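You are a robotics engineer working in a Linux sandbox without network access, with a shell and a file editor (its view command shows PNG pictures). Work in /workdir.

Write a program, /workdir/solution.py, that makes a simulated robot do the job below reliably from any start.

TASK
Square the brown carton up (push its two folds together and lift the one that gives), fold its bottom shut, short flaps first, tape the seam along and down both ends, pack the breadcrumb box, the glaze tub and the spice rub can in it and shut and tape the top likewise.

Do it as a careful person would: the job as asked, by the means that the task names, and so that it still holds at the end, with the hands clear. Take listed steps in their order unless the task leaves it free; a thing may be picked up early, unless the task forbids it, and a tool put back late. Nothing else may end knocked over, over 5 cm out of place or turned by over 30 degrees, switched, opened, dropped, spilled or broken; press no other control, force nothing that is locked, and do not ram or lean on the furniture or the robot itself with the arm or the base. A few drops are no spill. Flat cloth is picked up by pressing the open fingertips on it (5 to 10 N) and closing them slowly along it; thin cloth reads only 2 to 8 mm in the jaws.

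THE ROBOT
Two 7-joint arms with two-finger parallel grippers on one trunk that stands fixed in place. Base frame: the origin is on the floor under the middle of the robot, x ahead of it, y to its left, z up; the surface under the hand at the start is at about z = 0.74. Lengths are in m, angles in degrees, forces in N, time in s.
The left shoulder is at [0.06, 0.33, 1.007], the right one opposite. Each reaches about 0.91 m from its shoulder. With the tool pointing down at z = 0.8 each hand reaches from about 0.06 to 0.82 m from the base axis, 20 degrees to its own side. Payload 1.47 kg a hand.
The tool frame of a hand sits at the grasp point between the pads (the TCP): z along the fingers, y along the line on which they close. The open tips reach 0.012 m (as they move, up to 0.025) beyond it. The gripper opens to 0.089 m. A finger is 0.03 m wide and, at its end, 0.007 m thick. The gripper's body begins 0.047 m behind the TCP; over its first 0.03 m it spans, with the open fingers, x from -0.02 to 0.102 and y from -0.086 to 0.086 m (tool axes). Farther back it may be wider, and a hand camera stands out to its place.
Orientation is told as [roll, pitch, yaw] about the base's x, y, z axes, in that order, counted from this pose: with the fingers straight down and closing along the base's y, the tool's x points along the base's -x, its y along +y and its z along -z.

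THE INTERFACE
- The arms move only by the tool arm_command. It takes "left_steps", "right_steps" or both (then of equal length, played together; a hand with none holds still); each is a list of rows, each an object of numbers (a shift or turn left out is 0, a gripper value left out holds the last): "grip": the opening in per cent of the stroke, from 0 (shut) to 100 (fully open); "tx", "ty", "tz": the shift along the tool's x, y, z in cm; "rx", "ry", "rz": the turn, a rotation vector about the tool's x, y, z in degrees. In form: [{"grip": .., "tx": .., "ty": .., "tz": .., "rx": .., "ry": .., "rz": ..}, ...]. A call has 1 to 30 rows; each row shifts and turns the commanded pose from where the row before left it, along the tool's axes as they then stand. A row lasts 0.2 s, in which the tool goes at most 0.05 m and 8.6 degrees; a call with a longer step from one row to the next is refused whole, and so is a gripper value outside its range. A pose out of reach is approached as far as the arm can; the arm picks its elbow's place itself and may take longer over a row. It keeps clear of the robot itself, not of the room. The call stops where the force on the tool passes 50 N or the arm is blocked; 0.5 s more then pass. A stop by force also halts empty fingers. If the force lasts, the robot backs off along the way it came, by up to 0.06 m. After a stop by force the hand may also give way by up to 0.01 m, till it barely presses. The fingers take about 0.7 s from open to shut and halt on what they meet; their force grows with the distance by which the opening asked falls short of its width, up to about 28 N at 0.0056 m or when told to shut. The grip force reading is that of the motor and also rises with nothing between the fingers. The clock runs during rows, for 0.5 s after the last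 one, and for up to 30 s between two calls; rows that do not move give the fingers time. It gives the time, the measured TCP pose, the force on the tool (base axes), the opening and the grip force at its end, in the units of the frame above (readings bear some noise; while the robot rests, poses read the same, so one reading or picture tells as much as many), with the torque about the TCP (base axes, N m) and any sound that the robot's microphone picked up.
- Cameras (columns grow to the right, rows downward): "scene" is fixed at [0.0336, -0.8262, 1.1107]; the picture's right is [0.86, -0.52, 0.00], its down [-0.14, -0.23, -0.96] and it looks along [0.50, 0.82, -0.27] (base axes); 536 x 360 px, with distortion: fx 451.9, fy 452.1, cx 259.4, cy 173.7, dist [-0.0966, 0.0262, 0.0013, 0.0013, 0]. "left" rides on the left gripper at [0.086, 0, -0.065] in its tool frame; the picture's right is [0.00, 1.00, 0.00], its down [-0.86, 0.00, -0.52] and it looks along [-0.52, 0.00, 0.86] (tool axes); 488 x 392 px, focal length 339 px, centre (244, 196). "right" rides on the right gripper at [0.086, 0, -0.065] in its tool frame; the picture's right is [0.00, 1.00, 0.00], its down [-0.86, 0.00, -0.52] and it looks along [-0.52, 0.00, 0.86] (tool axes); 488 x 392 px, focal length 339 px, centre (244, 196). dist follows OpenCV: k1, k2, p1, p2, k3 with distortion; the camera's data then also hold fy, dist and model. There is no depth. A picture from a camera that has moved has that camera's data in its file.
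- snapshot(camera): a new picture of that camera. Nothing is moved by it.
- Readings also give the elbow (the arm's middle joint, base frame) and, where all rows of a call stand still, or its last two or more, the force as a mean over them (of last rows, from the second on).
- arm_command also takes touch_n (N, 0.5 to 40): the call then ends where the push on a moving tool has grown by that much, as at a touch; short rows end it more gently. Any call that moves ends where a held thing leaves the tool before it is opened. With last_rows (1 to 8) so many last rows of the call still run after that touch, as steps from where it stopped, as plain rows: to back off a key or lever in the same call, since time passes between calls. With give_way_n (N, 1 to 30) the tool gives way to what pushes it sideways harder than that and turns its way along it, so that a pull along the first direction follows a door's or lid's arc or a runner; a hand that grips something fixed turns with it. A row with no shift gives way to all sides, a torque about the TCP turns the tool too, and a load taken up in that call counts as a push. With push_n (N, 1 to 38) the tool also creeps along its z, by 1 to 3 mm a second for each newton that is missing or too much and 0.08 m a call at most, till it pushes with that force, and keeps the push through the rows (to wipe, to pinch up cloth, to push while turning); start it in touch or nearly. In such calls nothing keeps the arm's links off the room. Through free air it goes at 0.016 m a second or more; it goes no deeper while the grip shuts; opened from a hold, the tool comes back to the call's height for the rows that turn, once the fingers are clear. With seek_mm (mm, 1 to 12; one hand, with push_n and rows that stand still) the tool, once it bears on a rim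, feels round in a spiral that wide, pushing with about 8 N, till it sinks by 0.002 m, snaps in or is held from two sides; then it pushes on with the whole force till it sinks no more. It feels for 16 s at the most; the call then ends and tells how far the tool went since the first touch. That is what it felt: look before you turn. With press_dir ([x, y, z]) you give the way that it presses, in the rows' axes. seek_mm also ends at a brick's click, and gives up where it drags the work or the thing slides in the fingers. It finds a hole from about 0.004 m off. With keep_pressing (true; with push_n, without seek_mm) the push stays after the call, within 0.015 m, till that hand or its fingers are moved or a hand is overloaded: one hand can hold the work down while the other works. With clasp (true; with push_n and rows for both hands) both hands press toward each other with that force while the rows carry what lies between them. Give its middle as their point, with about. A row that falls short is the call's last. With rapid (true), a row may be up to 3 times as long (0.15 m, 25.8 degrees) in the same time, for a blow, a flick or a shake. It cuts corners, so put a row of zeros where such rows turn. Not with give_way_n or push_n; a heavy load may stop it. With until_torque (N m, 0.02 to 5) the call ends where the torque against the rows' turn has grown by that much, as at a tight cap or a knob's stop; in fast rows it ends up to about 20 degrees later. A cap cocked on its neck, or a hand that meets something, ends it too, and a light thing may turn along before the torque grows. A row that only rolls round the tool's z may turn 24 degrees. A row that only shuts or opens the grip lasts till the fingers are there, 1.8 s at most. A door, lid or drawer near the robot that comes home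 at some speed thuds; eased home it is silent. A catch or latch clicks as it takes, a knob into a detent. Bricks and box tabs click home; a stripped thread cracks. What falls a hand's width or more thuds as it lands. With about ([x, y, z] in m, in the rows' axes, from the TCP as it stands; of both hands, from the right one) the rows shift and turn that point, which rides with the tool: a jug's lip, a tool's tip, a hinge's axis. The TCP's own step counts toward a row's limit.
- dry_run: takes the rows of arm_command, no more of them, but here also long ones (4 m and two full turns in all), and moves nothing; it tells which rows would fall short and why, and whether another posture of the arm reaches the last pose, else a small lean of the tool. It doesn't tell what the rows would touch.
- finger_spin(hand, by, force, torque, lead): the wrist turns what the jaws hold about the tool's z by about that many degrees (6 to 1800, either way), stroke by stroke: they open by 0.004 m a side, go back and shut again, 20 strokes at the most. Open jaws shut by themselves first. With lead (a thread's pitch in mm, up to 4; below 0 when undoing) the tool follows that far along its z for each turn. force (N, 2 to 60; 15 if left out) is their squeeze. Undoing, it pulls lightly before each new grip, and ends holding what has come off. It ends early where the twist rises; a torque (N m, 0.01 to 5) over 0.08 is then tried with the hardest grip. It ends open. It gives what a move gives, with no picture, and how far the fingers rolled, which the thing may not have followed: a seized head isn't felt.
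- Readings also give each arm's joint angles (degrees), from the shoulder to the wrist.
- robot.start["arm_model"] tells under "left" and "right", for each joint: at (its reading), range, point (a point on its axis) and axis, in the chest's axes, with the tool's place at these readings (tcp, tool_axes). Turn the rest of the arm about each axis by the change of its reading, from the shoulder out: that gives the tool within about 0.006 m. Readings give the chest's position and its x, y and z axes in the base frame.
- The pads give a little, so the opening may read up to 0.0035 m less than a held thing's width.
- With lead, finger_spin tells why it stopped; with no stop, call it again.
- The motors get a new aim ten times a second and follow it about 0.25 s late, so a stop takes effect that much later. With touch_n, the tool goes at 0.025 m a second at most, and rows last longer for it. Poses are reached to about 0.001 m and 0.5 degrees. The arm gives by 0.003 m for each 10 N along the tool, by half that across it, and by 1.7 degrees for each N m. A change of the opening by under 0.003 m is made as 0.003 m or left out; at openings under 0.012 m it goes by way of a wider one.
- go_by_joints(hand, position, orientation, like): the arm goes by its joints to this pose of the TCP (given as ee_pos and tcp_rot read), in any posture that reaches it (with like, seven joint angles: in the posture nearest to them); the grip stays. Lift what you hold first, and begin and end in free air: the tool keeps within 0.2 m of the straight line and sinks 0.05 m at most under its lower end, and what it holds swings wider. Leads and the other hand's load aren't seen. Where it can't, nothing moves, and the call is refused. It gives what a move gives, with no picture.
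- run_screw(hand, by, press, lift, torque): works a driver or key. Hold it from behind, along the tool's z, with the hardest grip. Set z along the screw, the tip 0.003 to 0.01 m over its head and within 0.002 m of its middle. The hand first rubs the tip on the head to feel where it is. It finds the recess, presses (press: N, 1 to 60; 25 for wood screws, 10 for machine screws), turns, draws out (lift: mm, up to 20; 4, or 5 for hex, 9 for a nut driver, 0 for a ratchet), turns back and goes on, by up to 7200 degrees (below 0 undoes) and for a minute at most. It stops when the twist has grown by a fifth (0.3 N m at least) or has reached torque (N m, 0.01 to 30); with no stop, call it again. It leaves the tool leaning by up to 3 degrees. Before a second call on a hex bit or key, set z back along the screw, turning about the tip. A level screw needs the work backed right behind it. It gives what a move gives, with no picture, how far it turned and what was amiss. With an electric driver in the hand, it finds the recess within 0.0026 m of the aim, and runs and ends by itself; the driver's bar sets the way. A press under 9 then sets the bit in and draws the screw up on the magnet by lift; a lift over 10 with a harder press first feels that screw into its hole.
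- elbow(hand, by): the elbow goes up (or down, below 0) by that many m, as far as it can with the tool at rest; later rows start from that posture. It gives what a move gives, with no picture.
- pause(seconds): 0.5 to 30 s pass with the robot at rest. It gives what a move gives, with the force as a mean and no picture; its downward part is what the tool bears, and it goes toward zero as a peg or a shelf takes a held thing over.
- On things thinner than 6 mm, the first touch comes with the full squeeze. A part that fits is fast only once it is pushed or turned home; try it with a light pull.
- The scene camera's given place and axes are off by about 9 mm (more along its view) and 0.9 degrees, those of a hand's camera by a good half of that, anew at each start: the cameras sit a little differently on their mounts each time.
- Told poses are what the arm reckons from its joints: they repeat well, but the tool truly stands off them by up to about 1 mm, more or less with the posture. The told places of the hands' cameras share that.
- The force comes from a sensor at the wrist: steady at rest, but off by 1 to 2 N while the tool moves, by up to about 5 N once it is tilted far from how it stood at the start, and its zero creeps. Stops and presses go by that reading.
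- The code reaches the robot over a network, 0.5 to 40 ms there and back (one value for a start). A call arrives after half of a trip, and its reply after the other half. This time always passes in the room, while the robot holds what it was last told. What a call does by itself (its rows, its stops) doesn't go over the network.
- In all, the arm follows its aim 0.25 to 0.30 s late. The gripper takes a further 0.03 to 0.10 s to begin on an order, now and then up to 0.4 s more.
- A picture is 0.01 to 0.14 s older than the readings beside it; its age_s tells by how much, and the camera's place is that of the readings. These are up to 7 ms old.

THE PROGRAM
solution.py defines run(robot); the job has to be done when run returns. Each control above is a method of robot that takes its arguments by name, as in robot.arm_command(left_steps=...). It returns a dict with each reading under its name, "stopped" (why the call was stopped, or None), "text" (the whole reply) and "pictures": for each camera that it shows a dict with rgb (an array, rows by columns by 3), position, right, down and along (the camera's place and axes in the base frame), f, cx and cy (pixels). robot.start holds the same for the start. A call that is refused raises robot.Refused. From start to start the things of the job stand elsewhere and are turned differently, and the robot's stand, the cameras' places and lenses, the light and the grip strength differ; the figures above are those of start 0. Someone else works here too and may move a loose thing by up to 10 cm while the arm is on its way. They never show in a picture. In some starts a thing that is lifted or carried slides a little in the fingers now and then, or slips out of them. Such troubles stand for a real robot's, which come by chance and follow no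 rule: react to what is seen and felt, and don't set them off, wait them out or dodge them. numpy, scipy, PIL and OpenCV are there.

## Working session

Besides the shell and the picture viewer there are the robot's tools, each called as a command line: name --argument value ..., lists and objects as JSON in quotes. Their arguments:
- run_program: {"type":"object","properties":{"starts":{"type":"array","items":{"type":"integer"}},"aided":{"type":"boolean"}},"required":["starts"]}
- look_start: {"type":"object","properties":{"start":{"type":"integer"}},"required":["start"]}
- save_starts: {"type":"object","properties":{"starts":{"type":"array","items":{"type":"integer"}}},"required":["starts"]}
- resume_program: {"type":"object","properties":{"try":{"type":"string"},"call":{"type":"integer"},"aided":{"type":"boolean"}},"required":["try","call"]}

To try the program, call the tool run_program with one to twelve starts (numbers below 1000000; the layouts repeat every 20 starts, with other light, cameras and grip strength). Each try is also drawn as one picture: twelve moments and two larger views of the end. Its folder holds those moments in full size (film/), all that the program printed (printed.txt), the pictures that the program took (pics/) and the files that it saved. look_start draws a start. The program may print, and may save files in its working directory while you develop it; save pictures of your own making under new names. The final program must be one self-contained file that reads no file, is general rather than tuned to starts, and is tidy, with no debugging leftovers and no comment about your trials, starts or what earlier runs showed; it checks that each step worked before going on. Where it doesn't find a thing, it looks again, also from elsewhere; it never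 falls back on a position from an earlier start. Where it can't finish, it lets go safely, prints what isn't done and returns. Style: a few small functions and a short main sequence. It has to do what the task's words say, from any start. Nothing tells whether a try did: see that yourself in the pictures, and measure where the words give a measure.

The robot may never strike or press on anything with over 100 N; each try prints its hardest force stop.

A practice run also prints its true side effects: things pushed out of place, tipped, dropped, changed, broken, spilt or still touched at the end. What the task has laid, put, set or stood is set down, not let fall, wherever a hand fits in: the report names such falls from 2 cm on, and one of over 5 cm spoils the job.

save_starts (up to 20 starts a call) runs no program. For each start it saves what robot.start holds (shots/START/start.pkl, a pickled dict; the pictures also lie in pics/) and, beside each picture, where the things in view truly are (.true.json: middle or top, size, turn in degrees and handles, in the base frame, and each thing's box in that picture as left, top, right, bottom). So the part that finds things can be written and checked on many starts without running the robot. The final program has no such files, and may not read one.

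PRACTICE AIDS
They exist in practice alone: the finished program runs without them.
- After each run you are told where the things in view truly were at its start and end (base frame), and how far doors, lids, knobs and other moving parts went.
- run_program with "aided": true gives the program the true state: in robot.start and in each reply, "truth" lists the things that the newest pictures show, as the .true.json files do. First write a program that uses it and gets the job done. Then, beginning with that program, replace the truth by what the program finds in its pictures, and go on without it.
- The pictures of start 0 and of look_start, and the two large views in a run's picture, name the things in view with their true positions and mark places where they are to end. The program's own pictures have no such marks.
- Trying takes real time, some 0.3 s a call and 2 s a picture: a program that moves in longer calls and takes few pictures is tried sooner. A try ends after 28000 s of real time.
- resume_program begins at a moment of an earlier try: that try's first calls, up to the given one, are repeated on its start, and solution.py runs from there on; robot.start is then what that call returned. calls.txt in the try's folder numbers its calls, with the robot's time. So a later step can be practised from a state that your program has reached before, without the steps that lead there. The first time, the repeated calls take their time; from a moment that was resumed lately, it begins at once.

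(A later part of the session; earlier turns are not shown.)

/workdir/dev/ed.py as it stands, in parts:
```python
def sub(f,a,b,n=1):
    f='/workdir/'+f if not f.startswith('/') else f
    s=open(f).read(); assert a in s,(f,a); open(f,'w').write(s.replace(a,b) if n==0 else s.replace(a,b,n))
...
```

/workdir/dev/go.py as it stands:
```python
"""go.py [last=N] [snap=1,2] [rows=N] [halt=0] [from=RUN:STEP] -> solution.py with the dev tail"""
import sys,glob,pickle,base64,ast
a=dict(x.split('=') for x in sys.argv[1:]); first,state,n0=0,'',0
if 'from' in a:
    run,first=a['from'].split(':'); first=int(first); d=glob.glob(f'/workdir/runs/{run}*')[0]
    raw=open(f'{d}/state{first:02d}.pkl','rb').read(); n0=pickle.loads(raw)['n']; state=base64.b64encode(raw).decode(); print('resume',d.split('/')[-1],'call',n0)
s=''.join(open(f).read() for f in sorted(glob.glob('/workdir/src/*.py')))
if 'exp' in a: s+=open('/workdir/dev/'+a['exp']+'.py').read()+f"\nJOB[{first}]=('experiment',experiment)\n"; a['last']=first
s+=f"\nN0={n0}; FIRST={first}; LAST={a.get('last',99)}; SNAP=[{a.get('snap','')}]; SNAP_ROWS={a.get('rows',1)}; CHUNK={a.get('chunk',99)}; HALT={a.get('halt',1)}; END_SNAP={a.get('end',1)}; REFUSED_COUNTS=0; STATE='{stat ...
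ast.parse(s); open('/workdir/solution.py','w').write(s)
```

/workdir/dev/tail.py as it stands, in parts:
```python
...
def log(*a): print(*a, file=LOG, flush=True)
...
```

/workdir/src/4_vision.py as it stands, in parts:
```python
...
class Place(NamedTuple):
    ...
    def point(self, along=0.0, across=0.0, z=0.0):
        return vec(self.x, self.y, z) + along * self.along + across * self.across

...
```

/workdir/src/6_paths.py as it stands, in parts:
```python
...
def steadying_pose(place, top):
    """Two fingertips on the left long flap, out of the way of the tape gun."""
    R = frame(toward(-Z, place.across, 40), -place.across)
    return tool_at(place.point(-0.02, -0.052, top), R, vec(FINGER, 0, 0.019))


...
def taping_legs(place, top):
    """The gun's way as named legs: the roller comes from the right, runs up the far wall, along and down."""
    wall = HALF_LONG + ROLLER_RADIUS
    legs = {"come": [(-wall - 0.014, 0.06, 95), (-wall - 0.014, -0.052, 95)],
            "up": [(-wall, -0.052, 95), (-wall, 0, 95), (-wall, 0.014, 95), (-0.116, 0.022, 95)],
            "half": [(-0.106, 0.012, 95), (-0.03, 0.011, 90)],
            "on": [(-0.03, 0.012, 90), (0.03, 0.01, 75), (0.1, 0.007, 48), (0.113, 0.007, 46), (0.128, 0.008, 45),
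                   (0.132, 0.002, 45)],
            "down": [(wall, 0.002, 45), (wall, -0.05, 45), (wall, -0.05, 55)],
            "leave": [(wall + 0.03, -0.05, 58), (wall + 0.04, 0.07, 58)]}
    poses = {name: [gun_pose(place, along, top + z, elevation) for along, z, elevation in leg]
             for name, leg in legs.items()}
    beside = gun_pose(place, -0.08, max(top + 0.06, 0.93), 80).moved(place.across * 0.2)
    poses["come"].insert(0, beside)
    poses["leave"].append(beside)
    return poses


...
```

```bash
cd /workdir && python3 - <<'E'
import re
L=open('runs/049_start13/log.txt').read().split('\n')
for l in L:
    if 'snap' in l and 'heard' not in l: continue
    m=re.match(r'(\d+) ([\d.]+) (\S+)',l)
    if not m: print(l[:220]); continue
    r=re.search(r'ROLLER (-?\d+ -?\d+ e-?\d+)',l); f=re.search(r'\|R \[[^]]*\] F(\[[^]]*\]) w([\d.]+)',l)
    h=re.search(r'heard.*',l)
    if 'roll' in m[3] or not r: 
        print(m[1],m[3].split('>')[-1][:5], r[1] if r else l[len(m[0]):][:200], f[1] if r else '', h[0][7:20] if h else '')
E
```

```text
==== 6 tape the bottom (after call 128)
129 withd  right=4 |L [0.447 0.03 1.177] F[-0.3 -0.5 0.5] w0.0 |R [0.447 -0.33  1.177] F[-0.7 -0.5 -0.3] w0.0  
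130 swing  hand=left |L [0.42 0.03 1.08] F[-0.1 -0.5 -0.1] w0.0 q[-10  -3  49 101  2  81 -135] |R [0.447 -0.33  1.177] F[-0.5 -0.5 -0.4] w0.0  
131 ready  left=4 |L [0.415 -0.122 1.019] F[-0.5 -0.7 -0.7] w44.8 |R [0.447 -0.33  1.177] F[-0.5 -0.6 -0.6] w0.0  
   FIT#1 tape>approach carton[0/1] 0.68 [   0.5     -0.117 -173.657] from [   0.498   -0.113 -173.345] (1 views 0.1s) TRUE  mid=[ 0.499 -0.112  0.866] yaw=-172.0 tilt=90 bb=46 bt=1 bW=93 fb=53 ft=1 lb=89 lt=0 lW=87 rb=89
133 tape  left=1 |L [0.413 -0.123 1.007] F[-0.8 -0.6 -1.2] w44.8 |R [0.447 -0.33  1.177] F[-0.4 -0.8 -0.6] w0.0  
134 tape  left=1 |L [0.414 -0.123 0.998] F[-0.7 -0.7 -0.1] w44.8 |R [0.447 -0.33  1.177] F[-0.3 -0.6 -0.6] w0.0  
135 tape  left=1 |L [0.414 -0.123 0.989] F[-0.7 0.  1.5] w44.8 |R [0.447 -0.33  1.177] F[-0.5 -0.7 -0.4] w0.0  
136 tape  left=1 |L [0.414 -0.122 0.981] F[-0.5 0.5 1.6] w44.8 |R [0.447 -0.33  1.177] F[-0.6 -0.6 -0.5] w0.0  
137 tape  left=1 |L [0.415 -0.123 0.973] F[0. 0.1 3.5] w45.2 |R [0.447 -0.33  1.177] F[-0.4 -0.8 -0.7] w0.0  
138 tape  left=1 |L [0.414 -0.124 0.965] F[0. -0.3 4.6] w45.2 |R [0.447 -0.33  1.177] F[-0.4 -0.8 -0.5] w0.0  
139 tape  left=1 |L [0.413 -0.124 0.956] F[-1.4 0.6 5.2] w34.8 |R [0.447 -0.33  1.177] F[-0.4 -0.4 -0.4] w0.0  
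140 tape  left=1 |L [0.414 -0.124 0.949] F[-1.2 -0.1 7.1] w44.8 |R [0.447 -0.33  1.177] F[-0.4 -1. -0.2] w0.0  
141 shift  left=1 |L [0.414 -0.124 0.947] F[-0.6 -0.6 7.5] w45.2 |R [0.447 -0.33  1.177] F[-0.4 -0.9 -0.2] w0.0  
142 shift  left=1 |L [0.414 -0.124 0.946] F[-0.9 0.2 10.7] w45.2 |R [0.447 -0.33  1.177] F[-0.6 -1.2 -0.3] w0.0  
143 shift  left=1 |L [0.414 -0.124 0.946] F[-1.1 0.9 12.2] w45.6 |R [0.447 -0.33  1.177] F[-0.7 -0.8 -0.3] w0.0  
144 shift  left=1 |L [0.414 -0.125 0.945] F[-0.5 1.3 13.2] w45.6 |R [0.447 -0.33  1.177] F[-0.6 -1. -0.2] w0.0  
145 shift  left=1 |L [0.414 -0.125 0.945] F[-1.2 1.4 13.8] w46.0 |R [0.447 -0.33  1.177] F[-0.5 -0.8 0. ] w0.0  
146 swing  hand=right |L [0.415 -0.125 0.945] F[-1.1 1.4 13.4] w46.0 |R [0.499 -0.471 1.08 ] F[-0.5 -1.4 -0.3] w0.0 q[-20 -3  2 102  0 81 -16]  
147 ready  right=5 |L [0.415 -0.125 0.945] F[-0.5 0.6 13.1] w46.0 |R [0.541 -0.469 0.89 ] F[-0.3 -0.7 -0.9] w44.0  
   FIT#2 tape>approach tape gun[0/1] 0.85 [ 0.575 -0.454 -1.444] from [ 0.577 -0.454 -1.142] (1 views 0.0s) TRUE [0.579, -0.453, 0.769] yaw=-1.0 tilt=0
149 tape  right=1 |L [0.415 -0.125 0.945] F[-0.8 1.3 13.7] w46.0 |R [0.542 -0.469 0.877] F[0.1 -0.7 0. ] w44.0  
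150 tape  right=1 |L [0.415 -0.125 0.945] F[-0.5 1.1 13.5] w46.0 |R [0.541 -0.469 0.864] F[-0.3 -0.7 -0.2] w44.0  
151 tape  right=1 |L [0.415 -0.125 0.945] F[-0.4 0.7 13. ] w46.0 |R [0.542 -0.469 0.851] F[-0.3 -0.7 -0.4] w44.0  
152 tape  right=1 |L [0.415 -0.125 0.945] F[-0.5 1.1 13.6] w46.0 |R [0.541 -0.469 0.837] F[-0.1 -0.6 -0.4] w44.0  
153 tape  right=1 |L [0.415 -0.125 0.945] F[-1.  1.1 13.5] w46.0 |R [0.542 -0.469 0.824] F[-0.7 -0.5 0.1] w44.0  
154 tape  right=1 |L [0.415 -0.125 0.945] F[-0.7 1.1 13.6] w46.0 |R [0.541 -0.469 0.81 ] F[-0.3 -0.8 -0.1] w44.0  
155 tape  right=1 |L [0.415 -0.125 0.945] F[-0.8 0.9 13.5] w46.0 |R [0.541 -0.469 0.797] F[-0.6 -1. -0.2] w44.0  
156 tape  right=1 |L [0.415 -0.125 0.945] F[-0.7 1.2 13.4] w46.0 |R [0.542 -0.468 0.784] F[-0.5 -0.3 -0.2] w44.0  
157 tape  right=1 |L [0.415 -0.125 0.945] F[-0.6 1. 13.4] w46.0 |R [0.542 -0.469 0.77 ] F[-0.6 -1. -0.3] w44.0  
158 grip  right=1 |L [0.415 -0.125 0.945] F[-0.8 1. 13.4] w46.0 |R [0.541 -0.469 0.77 ] F[0.1 -1.2 0.5] w22.0  
159 tape  right=1 |L [0.415 -0.125 0.945] F[-0.5 0.9 13.1] w46.0 |R [0.541 -0.469 0.803] F[-0.1 -1. -4.1] w22.0  
160 tape  right=1 |L [0.415 -0.125 0.945] F[-0.9 1.4 13.7] w46.0 |R [0.541 -0.469 0.836] F[0.2 -0.8 -3.8] w22.0  
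161 tape  right=1 |L [0.415 -0.125 0.945] F[-0.9 1.2 13.4] w46.0 |R [0.541 -0.469 0.869] F[-0.2 -1.1 -4.2] w22.0  
162 tape  right=1 |L [0.415 -0.125 0.945] F[-1.1 1.1 13.4] w46.0 |R [0.541 -0.468 0.901] F[-0.5 -0.8 -4.3] w22.0  
163 tape  right=1 |L [0.415 -0.125 0.945] F[-0.8 0.8 13.3] w46.0 |R [0.54 -0.468 0.933] F[-1. -0.9 -5.3] w22.0  
164 tape  right=1 |L [0.415 -0.125 0.945] F[-1.6 1.4 13.5] w45.6 |R [0.542 -0.469 0.968] F[-0.6 -1. -4. ] w22.0  
165 tape  right=1 |L [0.415 -0.125 0.945] F[-1.2 1.2 13.6] w46.0 |R [0.542 -0.469 1.  ] F[-0.4 -0.7 -4.4] w22.0  
166 tape  right=1 |L [0.415 -0.125 0.945] F[-1.4 1.4 13.7] w46.0 |R [0.546 -0.457 1.012] F[0.3 -1.1 -4. ] w22.0  
167 tape  right=1 |L [0.415 -0.125 0.945] F[-1.  0.7 13.1] w46.0 |R [0.55 -0.446 1.024] F[-0.3 -0.9 -3.8] w22.0  
168 tape  right=1 |L [0.415 -0.125 0.945] F[-0.8 1. 12.9] w46.0 |R [0.554 -0.433 1.035] F[-0.2 -0.8 -4.4] w22.0  
169 tape  right=1 |L [0.415 -0.125 0.945] F[-0.8 0.8 12.9] w46.0 |R [0.559 -0.422 1.046] F[-0.5 -0.7 -4.4] w22.0  
170 tape  right=1 |L [0.415 -0.125 0.945] F[-1.2 1.3 13.2] w45.6 |R [0.564 -0.409 1.058] F[-0.7 -0.4 -4.3] w22.0  
171 tape  right=1 |L [0.415 -0.125 0.945] F[-0.9 0.8 13. ] w46.0 |R [0.568 -0.397 1.069] F[-0.6 -0.9 -4.6] w22.0  
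172 tape  right=1 |L [0.415 -0.125 0.945] F[-0.8 0.6 13. ] w46.0 |R [0.573 -0.385 1.08 ] F[-0.8 -0.7 -4.7] w22.0  
173 tape  right=1 |L [0.415 -0.125 0.945] F[-1.4 1.4 13.4] w46.0 |R [0.577 -0.374 1.091] F[-0.2 -0.9 -4.6] w22.0  
174 tape  right=1 |L [0.415 -0.125 0.945] F[-0.7 0.7 12.8] w46.0 |R [0.581 -0.361 1.103] F[-0.6 -0.5 -4. ] w22.0  
175 tape  right=1 |L [0.415 -0.125 0.945] F[-1.1 1.3 13.6] w46.0 |R [0.586 -0.349 1.115] F[-0.4 -0.7 -4.1] w22.0  
176 tape  right=1 |L [0.415 -0.125 0.945] F[-0.7 0.9 13. ] w46.0 |R [0.59 -0.338 1.125] F[-0.3 -0.6 -4.1] w22.0  
177 tape  right=1 |L [0.415 -0.125 0.945] F[-1.5 1.5 13.9] w46.0 |R [0.595 -0.326 1.136] F[0.2 -0.9 -4. ] w22.0  
178 tape  right=1 |L [0.415 -0.125 0.945] F[-1.3 1.1 13.5] w46.0 |R [0.599 -0.313 1.149] F[-0.3 -0.6 -4. ] w22.0  
179 tape  right=1 |L [0.415 -0.125 0.945] F[-0.8 0.8 13.1] w46.0 |R [0.603 -0.301 1.159] F[-0.1 -1. -4. ] w22.0  
180 tape  right=1 |L [0.415 -0.125 0.945] F[-1.3 0.8 13.5] w46.0 |R [0.614 -0.271 1.159] F[-0.7 -0.3 -3.6] w22.0  
181 tape  right=1 |L [0.415 -0.125 0.945] F[-1.3 1.2 13.5] w46.0 |R [0.625 -0.241 1.158] F[-0.5 -0.4 -3.7] w22.0  
182 tape  right=1 |L [0.415 -0.125 0.945] F[-0.9 0.3 13.2] w45.6 |R [0.636 -0.211 1.157] F[-0.5 -0.1 -3.4] w22.0  
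183 tape  right=1 |L [0.415 -0.125 0.945] F[-1.  0.6 13. ] w46.0 |R [0.647 -0.181 1.156] F[-0.5 -0.3 -3.9] w22.0  
184 tape  right=1 |L [0.415 -0.125 0.945] F[-1.1 0.2 13.2] w46.0 |R [0.658 -0.151 1.155] F[-0.3 -0.6 -3.8] w22.0  
185 tape  right=1 |L [0.415 -0.125 0.945] F[-1.1 0.7 13.1] w46.0 |R [0.669 -0.121 1.154] F[-0.1 -0.6 -3.4] w22.0  
186 tape  right=1 |L [0.415 -0.125 0.945] F[-1.  0.3 13.2] w46.0 |R [0.68 -0.09  1.153] F[-0.3 -0.4 -3.9] w22.0  
187 tape  right=1 |L [0.415 -0.125 0.945] F[-1.1 0.4 13.2] w46.0 |R [0.68 -0.089 1.133] F[-0.3 -0.4 -3.7] w22.0  
188 tape  right=1 |L [0.415 -0.125 0.945] F[-1.1 0.9 13.3] w46.0 |R [0.68 -0.089 1.116] F[-0.3 -0.4 -3.8] w22.0  
189 tape  right=1 |L [0.415 -0.125 0.945] F[-0.8 0.2 12.9] w46.0 |R [0.681 -0.09  1.098] F[0.1 -0.7 -3.4] w22.0  
190 tape  right=1 |L [0.415 -0.125 0.945] F[-1.1 0.9 13.3] w46.0 |R [0.68 -0.09  1.079] F[-0.3 -0.5 -4.1] w22.0  
191 tape  right=1 |L [0.415 -0.125 0.945] F[-1.1 0.7 13.1] w46.0 |R [0.68 -0.09 1.06] F[-0.3 -0.2 -4.7] w22.0  
192 tape  right=1 |L [0.415 -0.125 0.945] F[-1.1 0.7 13.5] w46.0 |R [0.68 -0.09 1.04] F[-0.4 -0.4 -3.9] w22.0  
193 shift -132 -52 e95 [-0.2 -0.4 -4. ] 
194 shift -130 -51 e95 [-0.6 -0.4 -4. ] 
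195 shift -127 -51 e95 [-0.7 -0.3 -4. ] 
196 shift -125 -51 e95 [-0.3 -0.7 -4.1] 
197 shift -122 -51 e95 [-0.2 -0.1 -3.7] 
198 shift -121 -51 e95 [0.9 0.1 -3.6] 
199 shift -121 -52 e94 [2.1 0.1 -4.1] 
200 shift -119 -51 e94 [3.3 0.8 -3.9] 
201 shift -119 -51 e94 [3.7 0.2 -3.5] 
202 shift -119 -51 e93 [4.3 0.6 -3.5] 
203 shift -118 -51 e93 [4.5 0.8 -3.5] 
204 shift -118 -51 e93 [4.6 0.3 -3.1] 
205 shift -117 -52 e93 [4.7 0.4 -3.5] 
206 shift -117 -52 e93 [5.6 0.8 -3.5] 
207 roll -116 -47 e93 [5.1 0.3 -3.9] rip
208 roll -116 -42 e93 [5.4 0.4 -3.9] 
209 roll -116 -38 e93 [4.8 -0.2 -4.2] 
210 roll -116 -34 e93 [4.6 0. -4.4] rip
211 roll -116 -28 e93 [5.2 -0.4 -3.8] 
212 roll -116 -24 e93 [5.  0.4 -4.2] 
213 roll -115 -19 e93 [4.4 0.2 -4.3] 
214 roll -115 -14 e93 [4.4 0.2 -4.6] 
215 roll -115 -10 e93 [4.8 0.5 -4.4] rip
216 roll -115 -5 e93 [4.3 0.5 -4.4] 
217 roll -115 -1 e93 [4.6 0.2 -4.9] 
218 roll -113 7 e94 [3.2 0.3 -1.5] rip
219 roll -111 10 e94 [1.8 -0.2 -2.8] 
220 roll -109 14 e95 [0.1 -0.8 -3.8] 
221 roll -106 18 e95 [-0.2 -0.5 -4.1] 
222 roll -104 23 e95 [-0.5 -0.5 -4. ] 
223 shift -104 20 e95 [-0.4 -0.4 -3.9] 
224 shift -104 18 e95 [-0.5 -0.5 -3.8] 
225 shift -105 15 e95 [-0.3 0. -4. ] 
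226 shift -105 14 e95 [0.4 -0.4 -0.6] 
227 shift -105 14 e95 [1.2 -0.5 3. ] 
228 roll -100 14 e95 [0.8 -0.1 3.1] 
229 roll -95 14 e95 [0.7 -0.5 3.2] 
230 roll -92 14 e94 [1.2 -0.7 3.2] 
231 roll -88 14 e94 [0.9 -0.7 4.5] rip
232 roll -83 14 e94 [0.8 -0.6 3.3] 
233 roll -80 14 e94 [0.7 -0.2 4.6] 
234 roll -76 14 e94 [0.5 -0.1 4.4] 
235 roll -72 14 e93 [0.9 -0.3 4.5] rip
236 roll -68 14 e93 [0.9 -0.8 4.7] 
237 roll -63 14 e93 [1.1 -0.3 4.5] 
238 roll -61 14 e92 [1. -0.1 5.9] 
239 roll -56 14 e92 [0.5 -0.2 3.9] 
240 roll -52 14 e92 [1. -0.8 5.4] rip
241 roll -48 14 e92 [1.4 -0.2 4.7] 
242 roll -45 14 e91 [0.4 0.2 5. ] 
243 roll -41 14 e91 [1.2 -0.3 5.2] 
244 roll -38 14 e91 [1. -0.1 4.8] 
245 roll -34 14 e90 [0.6 -0.4 5.4] rip
246 roll -31 14 e90 [1.2 -0.6 5.4] 
247 tape  left=1 |L [0.414 -0.123 0.961] F[-1. -0.5 -1.1] w44.0 |R [0.561 -0.104 1.109] F[-0.3 -0.6 -1.2] w22.0 STOP stopped in row 1 (left hand): the held thing left the tool; the commanded pose is now the me  
248 tape  left=1 |L [0.414 -0.123 0.962] F[-0.9 -0.3 -1.2] w44.0 |R [0.561 -0.104 1.11 ] F[-0.2 -0.6 -3.3] w22.0  
249 tape  left=1 |L [0.415 -0.122 0.987] F[-1.5 -0.7 -1.5] w44.0 |R [0.561 -0.104 1.11 ] F[-0.2 -0.5 -3.8] w22.0  
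250 tape  left=1 |L [0.411 -0.097 0.991] F[-1.4 -0.2 -1.1] w44.0 |R [0.561 -0.104 1.11 ] F[0.2 -0.4 -3.9] w22.0  
251 tape  left=1 |L [0.408 -0.071 0.995] F[-1.1 -0.2 -1.4] w44.0 |R [0.561 -0.104 1.109] F[0. -0.3 -3. ] w22.0  
252 tape  left=1 |L [0.406 -0.045 1.  ] F[-0.6 -0.2 -1. ] w44.0 |R [0.561 -0.104 1.109] F[0. -0.1 -2. ] w22.0  
253 tape  left=1 |L [0.402 -0.021 1.004] F[-0.9 -0.1 -0.9] w44.0 |R [0.561 -0.104 1.109] F[0.4 -0.5 -2.4] w22.0  
254 tape  left=1 |L [0.4  0.005 1.008] F[-0.4 -0.2 -0.9] w44.0 |R [0.561 -0.104 1.109] F[0.3 -0.5 -2.1] w22.0  
255 tape  left=1 |L [0.396 0.031 1.013] F[-1.2 -0.3 -1.1] w44.0 |R [0.561 -0.104 1.109] F[0.4 -0.2 -2. ] w22.0  
256 tape  left=1 |L [0.394 0.056 1.017] F[-0.7 -0.4 -1.2] w44.0 |R [0.561 -0.104 1.109] F[0.2 -0.9 -1.7] w22.0  
257 go_by  hand=left |L [0.493 0.101 1.023] F[-0.8 1.  0.4] w44.0 q[-24 -10 35 125 52 61 83] |R [0.561 -0.104 1.109] F[-0.3 0. -1.9] w22.0  
258 tape  left=1 |L [0.495 0.078 1.017] F[-0.6 0.9 0. ] w53.2 |R [0.561 -0.104 1.11 ] F[-0.3 -0.2 -2.3] w22.0  
259 tape  left=1 |L [0.498 0.055 1.011] F[-0.6 0.9 0.2] w53.2 |R [0.561 -0.104 1.11 ] F[-0.2 -0.4 -2.1] w22.0  
260 tape  left=1 |L [0.5  0.033 1.006] F[-0.5 0.9 0.8] w53.2 |R [0.561 -0.104 1.11 ] F[-0.4 -0.2 -2.1] w22.0  
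261 tape  left=1 |L [0.503 0.01 1.  ] F[-0.8 1.2 -0.1] w53.2 |R [0.561 -0.104 1.11 ] F[0.3 -0.4 -1.7] w22.0  
262 tape  left=1 |L [0.506 -0.012 0.994] F[-0.5 0.9 0.4] w53.2 |R [0.561 -0.104 1.11 ] F[0.3 -0.4 -1.9] w22.0  
263 tape  left=1 |L [0.509 -0.035 0.989] F[-0.6 0.9 0.4] w53.2 |R [0.561 -0.104 1.11 ] F[0.1 -0.5 -2.3] w22.0  
264 tape  left=1 |L [0.512 -0.058 0.982] F[-0.8 3.2 0. ] w53.2 |R [0.561 -0.105 1.109] F[0.1 -2.8 -1.1] w22.0  
265 tape  left=1 |L [0.51 -0.058 0.966] F[-1.1 3.  0.7] w53.2 |R [0.561 -0.104 1.11 ] F[0.1 -2.1 -1.2] w22.0  
266 tape  left=1 |L [0.511 -0.058 0.951] F[-0.8 1.6 0.4] w53.2 |R [0.561 -0.104 1.11 ] F[0. -1. -2.] w22.0  
267 shift  left=1 |L [0.51 -0.058 0.947] F[-1.1 1.6 0.3] w53.2 |R [0.561 -0.104 1.11 ] F[0.1 -0.5 -2.4] w22.0  
268 shift  left=1 |L [0.511 -0.058 0.946] F[-1.1 1.1 3. ] w53.2 |R [0.561 -0.104 1.11 ] F[-0.1 -0.2 -2.6] w22.0  
269 shift  left=1 |L [0.511 -0.059 0.946] F[-2.7 2.2 7.4] w53.6 |R [0.561 -0.104 1.11 ] F[-0.1 -0.3 -2.8] w22.0  
270 shift  left=1 |L [0.511 -0.059 0.945] F[-3.5 2.5 11.4] w54.0 |R [0.561 -0.104 1.11 ] F[0.2 -0.3 -3.1] w22.0  
271 shift  left=1 |L [0.511 -0.059 0.945] F[-3.1 2.3 12.8] w54.0 |R [0.561 -0.104 1.11 ] F[-0.2 -0.5 -3.3] w22.0  
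272 shift  left=1 |L [0.511 -0.059 0.945] F[-3.3 2.5 14.6] w54.0 |R [0.561 -0.104 1.11 ] F[-0.1 -0.3 -3.3] w22.0  
273 shift -28 14 e90 [0.6 -0.9 0.9] 
274 shift -28 14 e91 [0.7 -0.8 3.9] 
275 roll -26 14 e90 [0.9 -0.8 4.2] 
276 roll -24 13 e89 [1.1 -0.1 5.6] 
277 roll -23 14 e88 [1. -0.1 6.6] 
278 roll -20 14 e87 [1.4 -0.3 7.1] 
279 roll -17 14 e87 [1. -0.2 7.3] rip
280 roll -14 14 e86 [1.1 -0.8 7.9] 
281 roll -12 13 e85 [1.3 0.4 8.9] 
282 roll -11 14 e84 [2.1 -0.2 9.5] 
283 roll -9 13 e83 [1.1 0.8 8.9] 
284 roll -5 14 e83 [1.2 -0.5 10.1] 
285 roll -3 13 e82 [1.3 0.8 9. ] 
286 roll -1 13 e81 [1.2 -0.6 9.9] rip
287 roll 2 13 e80 [1.1 0.2 9.2] 
288 roll 2 13 e79 [2.9 -0.1 8.8] 
289 roll 3 13 e78 [4.5 1.1 8.6] 
290 roll 3 13 e77 [6. 1.5 7.9] 
291 roll 4 13 e76 [6.6 1.1 8.1] 
292 roll 6 13 e75 [6.7 1.4 6.3] 
293 roll 9 13 e74 [7.4 1.3 6.8] 
294 roll 11 12 e73 [6.8 1.7 5.3] 
295 roll 14 12 e73 [7.3 1.7 4.1] 
296 roll 17 12 e72 [7.5 1.5 1.5] 
297 roll 19 11 e71 [7.2 0.6 3.2] 
298 roll 21 11 e70 [7.3 1.3 2.1] 
299 roll 23 10 e69 [7.9 1. 1.2] 
300 roll 25 9 e68 [7.8 1.5 0.2] 
301 roll 26 9 e67 [8.5 2.1 -0.1] 
302 roll 29 8 e66 [8.7 1.7 -1.3] 
303 roll 32 7 e66 [9.2 1.9 -2.5] 
304 roll 33 6 e65 [8.6 0.3 -1.1] 
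305 roll 42 8 e65 [1.1 -0.4 4. ] rip
306 roll 44 8 e64 [1. -0.4 6. ] 
307 roll 46 7 e63 [0.5 0. 6.5] 
308 roll 48 7 e62 [1.3 -0.8 6.2] 
309 roll 51 7 e62 [1.2 -0.1 5.1] 
310 roll 53 6 e61 [0.9 -0.2 5.7] 
311 roll 56 6 e60 [0.9 -0.3 4.6] rip
312 roll 58 6 e59 [1.3 0. 4.2] 
313 roll 60 6 e58 [1.1 -0.6 4.1] 
314 roll 63 5 e58 [-0.1 -0.7 4.2] 
315 roll 65 5 e57 [1.3 -0.7 3.6] 
316 roll 68 6 e56 [0.2 -0.2 3.8] 
317 roll 70 5 e55 [1.1 -0.8 4.1] rip
318 roll 73 5 e54 [0.9 -0.1 3.2] 
319 roll 76 5 e53 [1. -0.2 3.8] 
320 roll 78 5 e52 [1. -0.2 3.6] 
321 roll 80 5 e52 [0.8 -0.4 3.3] 
322 roll 83 6 e51 [0.1 -0.4 3.2] 
323 roll 85 6 e50 [0.9 -0.6 2.5] rip
324 roll 88 6 e49 [0.6 -0.5 1.6] 
325 roll 90 6 e48 [0.8 -0.4 2.1] 
326 roll 93 7 e47 [0.3 -0.9 2.9] 
327 roll 96 7 e47 [0.8 -0.2 2.6] 
328 roll 100 7 e46 [0.8 -0.2 2.9] rip
329 roll 103 7 e46 [0.3 -0.4 2.8] 
330 roll 106 7 e45 [1.3 -0.7 1.8] 
331 roll 109 8 e44 [-0.1 -0.8 4. ] 
332 roll 113 7 e44 [-1.1 -0.5 4.2] 
333 roll 122 2 e46 [-1.6 -0.7 -2.6] 
334 roll 124 4 e45 [0.3 -0.2 -3.7] 
335 roll 127 5 e45 [0.1 -0.8 -4.1] 
336 roll 128 2 e45 [0. -0.1 -3.9] 
337 roll 131 -1 e45 [0.2 0. -3.5] 
338 shift 128 -1 e45 [-0.3 -0.2 -3.5] 
339 shift 126 -1 e45 [0.4 -0.5 -3.7] 
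340 shift 123 -1 e45 [-0.8 -0.7 -3.9] 
341 shift 122 -3 e45 [-3.1 -0.8 -3.7] 
342 shift 122 -2 e45 [-3.7 -0.7 -3.3] rip
343 shift 121 -2 e46 [-4.2 -1.3 -2.6] 
344 shift 120 -3 e46 [-3.8 -0.8 -4.5] 
345 shift 120 -4 e46 [-5.1 -1.3 -2.5] 
346 shift 118 -4 e46 [-5.1 -1.1 -2.4] 
347 shift 118 -4 e46 [-6.4 -1. -1.7] 
348 roll 117 -4 e45 [-10.4 -2.4  6.7] 
349 roll 116 -4 e44 [-13.6 -2.7 13.2] 
350 roll 113 -6 e43 [-15.3 -3.2 18.1] 
351 roll 111 -7 e43 [-16.5 -2.9 21.8] 
352 roll 110 -8 e42 [-16.9 -2.5 24.8] 
353 roll 108 -12 e41 [-18.1 -2.9 25.5] 
354 roll 108 -16 e41 [-18.5 -3.3 25.5] 
355 roll 107 -21 e41 [-20.7 -4.2 26.6] 
356 roll 103 -23 e40 [-18.7 -4.7 27.3] 
357 roll 103 -26 e40 [-19.5 -6.4 28.4] 
358 roll 101 -31 e39 [-18.2 -7.6 26.3] 
359 roll 100 -32 e41 [-17.4 -6.3 25.6] 
360 roll 101 -31 e42 [-20.1 -7.5 30.2] 
361 roll 99 -31 e43 [-17.8 -7.  28. ] 
362 roll 100 -30 e45 [-22.3 -8.7 33.4] 
363 roll 101 -29 e46 [-24.2 -9.6 36.3] 
364 roll 100 -29 e47 [-24.  -8.8 37.7] 
365 roll 98 -29 e49 [-19.1 -8.5 35.1] 
366 tape  right=1 |L [0.517 -0.055 0.945] F[3.3 5.6 11.5] w54.8 |R [0.305 -0.139 1.042] F[-4.8 -5.4 18.6] w29.6  
367 tape  right=1 |L [0.515 -0.058 0.945] F[2.  2.3 11.7] w54.5 |R [0.293 -0.137 1.034] F[0. -0.5 -3.8] w22.4  
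368 tape  right=1 |L [0.516 -0.058 0.945] F[2.1 2.2 11.4] w54.5 |R [0.284 -0.138 1.036] F[0.1 -0.1 -4. ] w22.4 heard: snap  snap
369 tape  right=1 |L [0.516 -0.058 0.945] F[2.3 1.6 11.6] w54.5 |R [0.281 -0.139 1.065] F[-0.2 -0.9 -4.2] w22.0  
370 tape  right=1 |L [0.516 -0.058 0.945] F[2.4 1.7 11.7] w54.5 |R [0.278 -0.138 1.095] F[0.1 -0.6 -3.7] w22.0  
371 tape  right=1 |L [0.515 -0.058 0.945] F[2.4 1.7 11.6] w54.5 |R [0.275 -0.139 1.126] F[0.2 -0.6 -3.9] w22.0  
372 tape  right=1 |L [0.515 -0.058 0.945] F[2.5 1.7 11.4] w54.5 |R [0.272 -0.139 1.156] F[-0.2 -0.6 -3.8] w22.0  
373 tape  right=1 |L [0.515 -0.058 0.945] F[1.9 2.1 11.8] w54.5 |R [0.303 -0.154 1.155] F[0. -0.4 -3.9] w22.0  
374 tape  right=1 |L [0.515 -0.058 0.945] F[1.9 2.6 11.9] w54.5 |R [0.333 -0.169 1.157] F[-0.3 -0.5 -3.6] w22.0  
375 tape  right=1 |L [0.515 -0.058 0.945] F[1.9 1.6 11.6] w54.5 |R [0.363 -0.184 1.157] F[-0.1 -0.3 -4.3] w22.0  
376 tape  right=1 |L [0.515 -0.058 0.945] F[1.7 2. 11.6] w54.5 |R [0.393 -0.199 1.157] F[0. -0.6 -3.8] w22.0  
377 tape  right=1 |L [0.515 -0.058 0.945] F[1.6 2.4 12.2] w54.5 |R [0.423 -0.214 1.157] F[0.3 -0.3 -3.8] w22.0  
378 tape  right=1 |L [0.515 -0.058 0.945] F[1.9 2.8 12.3] w54.5 |R [0.453 -0.228 1.158] F[-0.2 -0.2 -3.8] w22.0  
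379 tape  right=1 |L [0.515 -0.058 0.945] F[1.5 3. 12.5] w54.5 |R [0.482 -0.243 1.159] F[0.  0. -3.7] w22.0  
380 tape  right=1 |L [0.515 -0.058 0.945] F[1.7 2.7 12.3] w54.5 |R [0.512 -0.259 1.159] F[0.3 0. -4. ] w22.0  
381 tape  right=1 |L [0.515 -0.058 0.945] F[2.1 1.8 11.8] w54.5 |R [0.542 -0.273 1.159] F[0.4 -0.5 -3.2] w22.0  
382 tape  right=1 |L [0.515 -0.058 0.945] F[0.9 2.9 12.8] w54.5 |R [0.572 -0.287 1.16 ] F[0.1 -0.3 -3.2] w22.0  
383 tape  right=1 |L [0.515 -0.058 0.945] F[1.8 2.1 11.9] w54.5 |R [0.602 -0.304 1.161] F[0.  0.1 -3.9] w22.0  
384 tape  right=1 |L [0.515 -0.058 0.945] F[1.1 2.7 12.6] w54.5 |R [0.598 -0.316 1.149] F[0.4 -0.6 -3.9] w22.0  
385 tape  right=1 |L [0.515 -0.058 0.945] F[1.9 2. 11.9] w54.5 |R [0.593 -0.328 1.138] F[0. -0.5 -3.8] w22.0  
386 tape  right=1 |L [0.515 -0.058 0.945] F[2.1 1.7 11.7] w54.5 |R [0.588 -0.34  1.127] F[-0.2 -0.7 -4. ] w22.0  
387 tape  right=1 |L [0.515 -0.058 0.945] F[2.  1.8 11.9] w54.5 |R [0.584 -0.352 1.115] F[-0.2 -0.8 -3.7] w22.0  
388 tape  right=1 |L [0.515 -0.058 0.945] F[2.2 1.7 11.6] w54.5 |R [0.58 -0.364 1.104] F[0. -0.5 -4.3] w22.0  
389 tape  right=1 |L [0.515 -0.058 0.945] F[1.6 2. 12.2] w54.5 |R [0.575 -0.376 1.092] F[0.3 -0.6 -4.1] w22.0  
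390 tape  right=1 |L [0.515 -0.058 0.945] F[2.3 2. 11.9] w54.5 |R [0.571 -0.388 1.081] F[-0.2 -0.8 -4. ] w22.0  
391 tape  right=1 |L [0.515 -0.058 0.945] F[2.1 1.6 11.7] w54.5 |R [0.567 -0.4  1.07 ] F[-0.3 -0.8 -4.1] w22.0  
392 tape  right=1 |L [0.515 -0.058 0.945] F[2.1 1.6 11.7] w54.5 |R [0.562 -0.411 1.058] F[0. -0.7 -3.9] w22.0  
393 tape  right=1 |L [0.515 -0.058 0.945] F[2.1 1.6 11.9] w54.5 |R [0.558 -0.424 1.047] F[0.1 -0.5 -4.1] w22.0  
394 tape  right=1 |L [0.515 -0.058 0.945] F[2.1 1.5 11.3] w54.5 |R [0.553 -0.435 1.036] F[-0.3 -0.5 -3.8] w22.0  
395 tape  right=1 |L [0.515 -0.058 0.945] F[1.7 1.4 11.8] w54.5 |R [0.549 -0.447 1.025] F[-0.2 -0.5 -4.3] w22.0  
396 tape  right=1 |L [0.515 -0.058 0.945] F[2.  1.8 12. ] w54.5 |R [0.545 -0.459 1.013] F[-0.3 -0.5 -4.2] w22.0  
397 tape  right=1 |L [0.515 -0.058 0.945] F[2.5 1.2 11.5] w54.5 |R [0.541 -0.471 1.002] F[0. -0.8 -4.1] w22.0  
398 tape  right=1 |L [0.515 -0.058 0.945] F[1.7 1.6 12. ] w54.5 |R [0.54 -0.471 0.972] F[-0.1 -0.5 -4.8] w22.0  
399 tape  right=1 |L [0.515 -0.058 0.945] F[1.9 1.8 12. ] w54.5 |R [0.54 -0.472 0.942] F[0.2 -0.5 -4.4] w22.0  
400 tape  right=1 |L [0.515 -0.058 0.945] F[1.9 1.4 11.8] w54.5 |R [0.541 -0.472 0.911] F[-0.2 -0.4 -4.3] w22.0  
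401 tape  right=1 |L [0.515 -0.058 0.945] F[1.6 1.7 12.2] w54.5 |R [0.542 -0.472 0.882] F[-0.3 -0.5 -4.2] w22.0  
402 tape  right=1 |L [0.515 -0.058 0.945] F[1.4 2.1 12.2] w54.5 |R [0.542 -0.471 0.852] F[-0.1 -0.6 -4.6] w22.0  
403 tape  right=1 |L [0.515 -0.058 0.945] F[1.3 1.8 12.2] w54.5 |R [0.543 -0.472 0.821] F[0. -0.3 -5. ] w22.0  
404 tape  right=1 |L [0.515 -0.058 0.945] F[1.7 1.5 11.9] w54.5 |R [0.543 -0.472 0.791] F[0.1 -0.4 -4.5] w22.0  
405 tape  right=1 touch_n=4 |L [0.515 -0.058 0.945] F[1.2 2. 12.3] w54.5 |R [0.543 -0.471 0.787] F[-0.3 -0.5 -4.4] w22.0  
406 tape  right=1 touch_n=4 |L [0.515 -0.058 0.945] F[1.5 1.8 12. ] w54.5 |R [0.543 -0.471 0.784] F[-0.2 -0.8 -4.3] w22.0  
407 tape  right=1 touch_n=4 |L [0.515 -0.058 0.945] F[1.5 1.7 12.1] w54.5 |R [0.543 -0.472 0.78 ] F[0.3 -0.7 -4.1] w22.0  
408 tape  right=1 touch_n=4 |L [0.515 -0.058 0.945] F[1.6 1.8 12. ] w54.5 |R [0.543 -0.472 0.776] F[-0.1 -0.7 -4.3] w22.0  
409 tape  right=1 touch_n=4 |L [0.515 -0.058 0.945] F[1.4 1.7 12.1] w54.5 |R [0.543 -0.472 0.772] F[-0.1 -0.3 -4.2] w22.0  
410 tape  right=1 touch_n=4 |L [0.515 -0.058 0.945] F[1.6 1.7 11.9] w54.5 |R [0.544 -0.472 0.769] F[1. -1.  0.7] w22.0  
411 tape  right=1 touch_n=4 |L [0.515 -0.058 0.946] F[-0.1 1.6 2.4] w53.2 |R [0.544 -0.471 0.769] F[-0.5 -0.5 -1.8] w22.0 STOP stopped in row 1 (right hand): the force on the tool changed by as much as was ask  
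412 grip  right=1 |L [0.515 -0.058 0.946] F[0.3 1.7 2.5] w53.2 |R [0.543 -0.471 0.768] F[-0.4 -0.8 0.4] w44.8  
413 shift  left=1 |L [0.514 -0.042 0.97 ] F[0.  0.7 -0.2] w53.2 |R [0.543 -0.471 0.768] F[0.2 -0.8 -0.2] w44.8  
414 shift  left=1 |L [0.512 -0.028 0.995] F[-0.1 1.  0.3] w53.2 |R [0.543 -0.471 0.769] F[-0.4 -0.5 -0.1] w44.8  
415 withd  left=9 right=9 |L [0.501 0.03 1.079] F[-0.5 -0.3 -0.6] w53.2 |R [0.503 -0.469 1.08 ] F[0.1 -0.3 -0.2] w44.8  
416 swing  hand=left |L [0.446 0.019 1.177] F[-0.7 -0.7 -1.1] w53.2 q[11 -5 35 92 -18 81 110] |R [0.503 -0.469 1.08 ] F[-0.2 0.  0.1] w44.8  
418 withd  left=4 |L [0.447 0.031 1.177] F[0.2 -0.3 -0.6] w53.2 |R [0.504 -0.469 1.08 ] F[-0.2 -0.2 0. ] w44.8  
419 swing  hand=right |L [0.447 0.03 1.177] F[-0.6 -0.7 -0.3] w53.2 |R [0.447 -0.245 1.177] F[-0.3 -0.8 -0.4] w44.8 q[-15 -33 24 117  3 72 70]  
   FIT#3 tape>find>identify carton[0/2] 0.78 [   0.549   -0.112 -165.051] from [   0.498   -0.113 -173.345] (2 views 0.3s) TRUE  mid=[ 0.549 -0.112  0.866] yaw=-164.0 tilt=90 bb=89 bt=1 bW=92 fb=90 ft=-1 lb=90 lW=88 rb=9
   FIT#4 tape>find>identify carton[0/1] 0.78 [   0.549   -0.111 -165.164] from [   0.695   -0.542 -203.345] (2 views 0.5s) TRUE  mid=[ 0.549 -0.112  0.866] yaw=-164.0 tilt=90 bb=89 bt=1 bW=92 fb=90 ft=-1 lb=90 lW=88 rb=9
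   FIT#5 tape>find>identify carton[0/1] 0.71 [   0.551   -0.112 -164.606] from [   0.692   -0.533 -203.345] (2 views 0.3s) TRUE  mid=[ 0.549 -0.112  0.866] yaw=-164.0 tilt=90 bb=89 bt=1 bW=92 fb=90 ft=-1 lb=90 lW=88 rb=9
421 withd  right=4 |L [0.447 0.031 1.177] F[-0.9 -0.8 -0.2] w53.2 |R [0.447 -0.33  1.177] F[-0.5 -0.6 0.2] w44.8  
422 swing  hand=left |L [0.501 0.281 1.25 ] F[-0.3 -0.8 -0.3] w53.2 q[52  9 -55 62  8 113 -89] |R [0.447 -0.33  1.177] F[-0.2 -0.5 -0.3] w44.8  
423 swing  hand=right |L [0.5  0.281 1.25 ] F[-0.2 -0.5 -0.6] w53.2 |R [0.434 -0.33  1.128] F[0.3 -0.3 -0.1] w44.8 q[26 -20 -17 110 -13 90 -34]  
424 swing  hand=right |L [0.5 0.28 1.25] F[-0.8 -0.6 -0.3] w53.2 |R [0.42 -0.33 1.08] F[0. -0.8 -0.3] w44.8 q[70 -41 -48 119 -29  92 -128]  
425 ready  right=4 |L [0.5 0.28 1.25] F[-0.4 -0.2 -0.2] w53.2 |R [0.401 -0.179 1.056] F[0.1 -0.5 0.3] w88.4  
   TAPE#6 [0.2  0.19 0.17 0.16 0.17 0.01]
427 withd  right=5 |L [0.5 0.28 1.25] F[-0.2 -0.5 -0.3] w53.2 |R [0.42 -0.33 1.08] F[-0.3 -0.5 -0.8] w88.4  
!!!! Trouble('the right arm has no posture for its next path') 
```

```bash
cd /workdir && cat > dev/rl.py <<'E'
"""rl.py RUN a b [stride]: compact roller log"""
import re,sys,glob
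L=open(glob.glob(f'/workdir/runs/{sys.argv[1]}*/log.txt')[0]).read().split('\n'); a,b=int(sys.argv[2]),int(sys.argv[3]); st=int(sys.argv[4]) if len(sys.argv)>4 else 1
for l in L:
    m=re.match(r'(\d+) ([\d.]+) (\S+)',l)
    if not m or not a<=int(m[1])<=b: continue
    r=re.search(r'ROLLER (-?\d+ -?\d+ e-?\d+)',l); f=re.findall(r'F\[([^]]*)\] w([\d.]+)',l); h=re.search(r'heard: (\w+)',l)
    if r and ((int(m[1])-a)%st==0 or h): print(m[1],m[3].split('>')[-1][:2],r[1],'L',*f[0][0].split(),'R',*f[1][0].split(),f[1][1] if abs(float(f[1][1])-22)>.7 else '',h[1] if h else '', 'STOP' if 'STOP' in l else '')
E
python3 dev/rl.py 049 284 308 2; python3 dev/rl.py 049 338 352 2; ls runs/049_start13/pics runs/049_start13/film
```

```text
284 ro -5 14 e83 L -2.8 1.3 13.8 R 1.2 -0.5 10.1   
286 ro -1 13 e81 L -2.8 1.4 13.8 R 1.2 -0.6 9.9  rip 
288 ro 2 13 e79 L -2.9 1.6 14. R 2.9 -0.1 8.8   
290 ro 3 13 e77 L -3. 0.5 13.6 R 6. 1.5 7.9   
292 ro 6 13 e75 L -3.1 0.5 14. R 6.7 1.4 6.3   
294 ro 11 12 e73 L -3.2 0.5 13.9 R 6.8 1.7 5.3 23.6  
296 ro 17 12 e72 L -3.4 0.8 14.3 R 7.5 1.5 1.5 24.4  
298 ro 21 11 e70 L -3.3 1.1 14.1 R 7.3 1.3 2.1 25.2  
300 ro 25 9 e68 L -3.5 1. 14.3 R 7.8 1.5 0.2 26.4  
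302 ro 29 8 e66 L -4. 1.6 14.8 R 8.7 1.7 -1.3 27.2  
304 ro 33 6 e65 L -3.3 0.4 13.5 R 8.6 0.3 -1.1 28.1  
305 ro 42 8 e65 L -4.3 1.9 14.8 R 1.1 -0.4 4. 25.6 rip 
306 ro 44 8 e64 L -4.2 1.7 14.6 R 1. -0.4 6. 25.6  
308 ro 48 7 e62 L -3.8 1.7 14.6 R 1.3 -0.8 6.2 25.2  
338 sh 128 -1 e45 L -3.5 1.3 14.2 R -0.3 -0.2 -3.5   
340 sh 123 -1 e45 L -3.7 1.3 14.7 R -0.8 -0.7 -3.9   
342 sh 122 -2 e45 L -2.3 1.1 13.9 R -3.7 -0.7 -3.3  rip 
344 sh 120 -3 e46 L -1.3 0.6 13.5 R -3.8 -0.8 -4.5   
346 sh 118 -4 e46 L 0. 0.7 13.1 R -5.1 -1.1 -2.4   
348 ro 117 -4 e45 L 0.8 1.9 13.4 R -10.4 -2.4 6.7   
350 ro 113 -6 e43 L 4.1 1.4 10.9 R -15.3 -3.2 18.1   
352 ro 110 -8 e42 L 6. 1.7 10.5 R -16.9 -2.5 24.8   
runs/049_start13/film:
00_0s.png
01_23s.png
02_54s.png
03_85s.png
04_106s.png
05_140s.png
06_179s.png
07_216s.png
08_268s.png
09_350s.png
10_432s.png
11_477s.png

runs/049_start13/pics:
156_scene.json
156_scene.png
160_left.json
160_left.png
178_right.json
178_right.png
460_left.json
460_left.png
463_right.json
463_right.png
469_right.json
469_right.png
471_scene.json
471_scene.png
472_scene.json
472_scene.png
```

View /workdir/runs/049_start13/tape06.png

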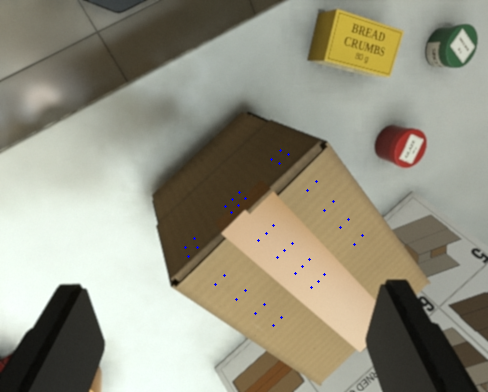

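```bash
cd /workdir && cat dev/ed.py && grep -h "heard" runs/04[0-9]*/log.txt | grep -o "heard:.*" | sort | uniq -c | sort -rn | head; python3 - <<'E'
exec(open('dev/ed.py').read())
sub(P,"place.point(-0.02, -0.052, top)","place.point(-0.02, -0.063, top)")
sub(P,"""                   (0.132, 0.002, 45)],
            "down": [(wall, 0.002, 45), (wall, -0.05, 45), (wall, -0.05, 55)],""","""                   (0.134, -0.008, 45)],
            "down": [(wall, -0.008, 45), (wall, -0.052, 45), (wall, -0.052, 55)],""")
sub(P,'''(wall + 0.03, -0.05, 58)''','''(wall + 0.03, -0.052, 58)''')
E
python3 dev/go.py from=048_start13:6 last=6 snap=6 rows=99 chunk=2
```

```text
def sub(f,a,b,n=1):
    f='/workdir/'+f if not f.startswith('/') else f
    s=open(f).read(); assert a in s,(f,a); open(f,'w').write(s.replace(a,b) if n==0 else s.replace(a,b,n))
B,A,C,V,S,P,T,M=[f'src/{n}.py' for n in '1_base 2_arms 3_camera 4_vision 5_scene 6_paths 7_steps 8_main'.split()]
     25 heard: rip
     10 heard: rip, rip
      5 heard: snap
      1 heard: snap, rip, rip
      1 heard: rip, rip, rip
resume 048_start13 call 128
```

resume_program --try "048_start13" --call 128 --aided true

```text
start 13: the program ran to its end; ended at 413 s after 189 calls; force stops 0; side effects: none; picture: runs/050_start13/film.png
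truly, at the start (base frame, m): brown carton middle [0.485, -0.113, 0.742], turned -83.0 degrees; breadcrumb box middle [0.422, 0.082, 0.76], turned 53.0 degrees; brown carton inside top [0.441, -0.118, 0.818], turned -83.0 degrees; glaze tub middle [0.575, 0.11, 0.761], turned 133.0 degrees; spice rub can middle [0.486, 0.219, 0.758], turned 28.0 degrees; brown carton back bottom flap middle [0.414, -0.272, 0.751], turned to 0.0 degrees (shut 90.0, open 0.0); brown carton back wall middle [0.502, -0.262, 0.751], turned to 178.0 degrees (shut 90.0, open 0.0); brown carton front bottom flap middle [0.397, -0.123, 0.742], turned to 0.0 degrees (shut 90.0, open 0.0); brown carton left bottom flap middle [0.398, -0.093, 0.748], turned to 0.0 degrees (shut 90.0, open 0.0); brown carton left wall middle [0.482, -0.083, 0.748], turned to 2.0 degrees (shut 90.0, open 0.0); brown carton left top flap middle [0.566, -0.074, 0.748], turned to 0.0 degrees (shut 90.0, open 0.0); brown carton back top flap middle [0.591, -0.252, 0.751], turned to 0.0 degrees (shut 90.0, open 0.0); brown carton front top flap middle [0.574, -0.103, 0.742], turned to 0.0 degrees (shut 90.0, open 0.0); red tape gun middle [0.579, -0.453, 0.769], turned -1.0 degrees
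truly, at the end (base frame, m): brown carton middle [0.492, -0.047, 0.866], turned -170.0 degrees; breadcrumb box middle [0.422, 0.082, 0.76], turned 53.0 degrees; brown carton inside top [0.505, -0.123, 0.911], turned -170.0 degrees; glaze tub middle [0.575, 0.11, 0.761], turned 133.0 degrees; spice rub can middle [0.486, 0.219, 0.758], turned 28.0 degrees; brown carton left bottom flap middle [0.57, -0.11, 0.913], turned to 89.9 degrees (shut 90.0, open 0.0); brown carton left wall middle [0.608, -0.105, 0.866], turned to 87.7 degrees (shut 90.0, open 0.0); brown carton back bottom flap middle [0.506, -0.162, 0.917], turned to 89.9 degrees (shut 90.0, open 0.0); brown carton front bottom flap middle [0.499, -0.085, 0.917], turned to 90.2 degrees (shut 90.0, open 0.0); brown carton back wall middle [0.513, -0.199, 0.866], turned to 92.3 degrees (shut 90.0, open 0.0); brown carton right bottom flap middle [0.435, -0.137, 0.913], turned to 89.9 degrees (shut 90.0, open 0.0); brown carton left top flap middle [0.608, -0.105, 0.782], turned to 0.0 degrees (shut 90.0, open 0.0); carton leaflet middle [0.812, -0.056, 0.873], turned -78.0 degrees; brown carton right wall middle [0.397, -0.142, 0.866], turned to 87.7 degrees (shut 90.0, open 0.0); brown carton back top flap middle [0.513, -0.199, 0.778], turned to 1.3 degrees (shut 90.0, open 0.0); brown carton front top flap middle [0.492, -0.047, 0.778], turned to -0.3 degrees (shut 90.0, open 0.0)
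truly, parts that move: brown carton back bottom flap turns from 90 (shut) to 0 (open) degrees: 0 at the start, 0 to 90.3 on the way, 89.9 at the end; brown carton back wall turns from 90 (shut) to 0 (open) degrees: 178 at the start, 92.3 to 178 on the way, 92.3 at the end; brown carton front bottom flap turns from 90 (shut) to 0 (open) degrees: 0 at the start, 0 to 90.3 on the way, 90.2 at the end; brown carton left bottom flap turns from 90 (shut) to 0 (open) degrees: 0 at the start, 0 to 90 on the way, 89.9 at the end; brown carton left wall turns from 90 (shut) to 0 (open) degrees: 2 at the start, 2 to 87.7 on the way, 87.7 at the end; brown carton left top flap turns from 90 (shut) to 0 (open) degrees: 0 at the start, 0 to 0 on the way, 0 at the end; brown carton back top flap turns from 90 (shut) to 0 (open) degrees: 0 at the start, 0 to 4.5 on the way, 1.3 at the end; brown carton front top flap turns from 90 (shut) to 0 (open) degrees: 0 at the start, -1.8 to 0.7 on the way, -0.3 at the end
!! 6 Missed('the tape on the bottom is not whole')
```

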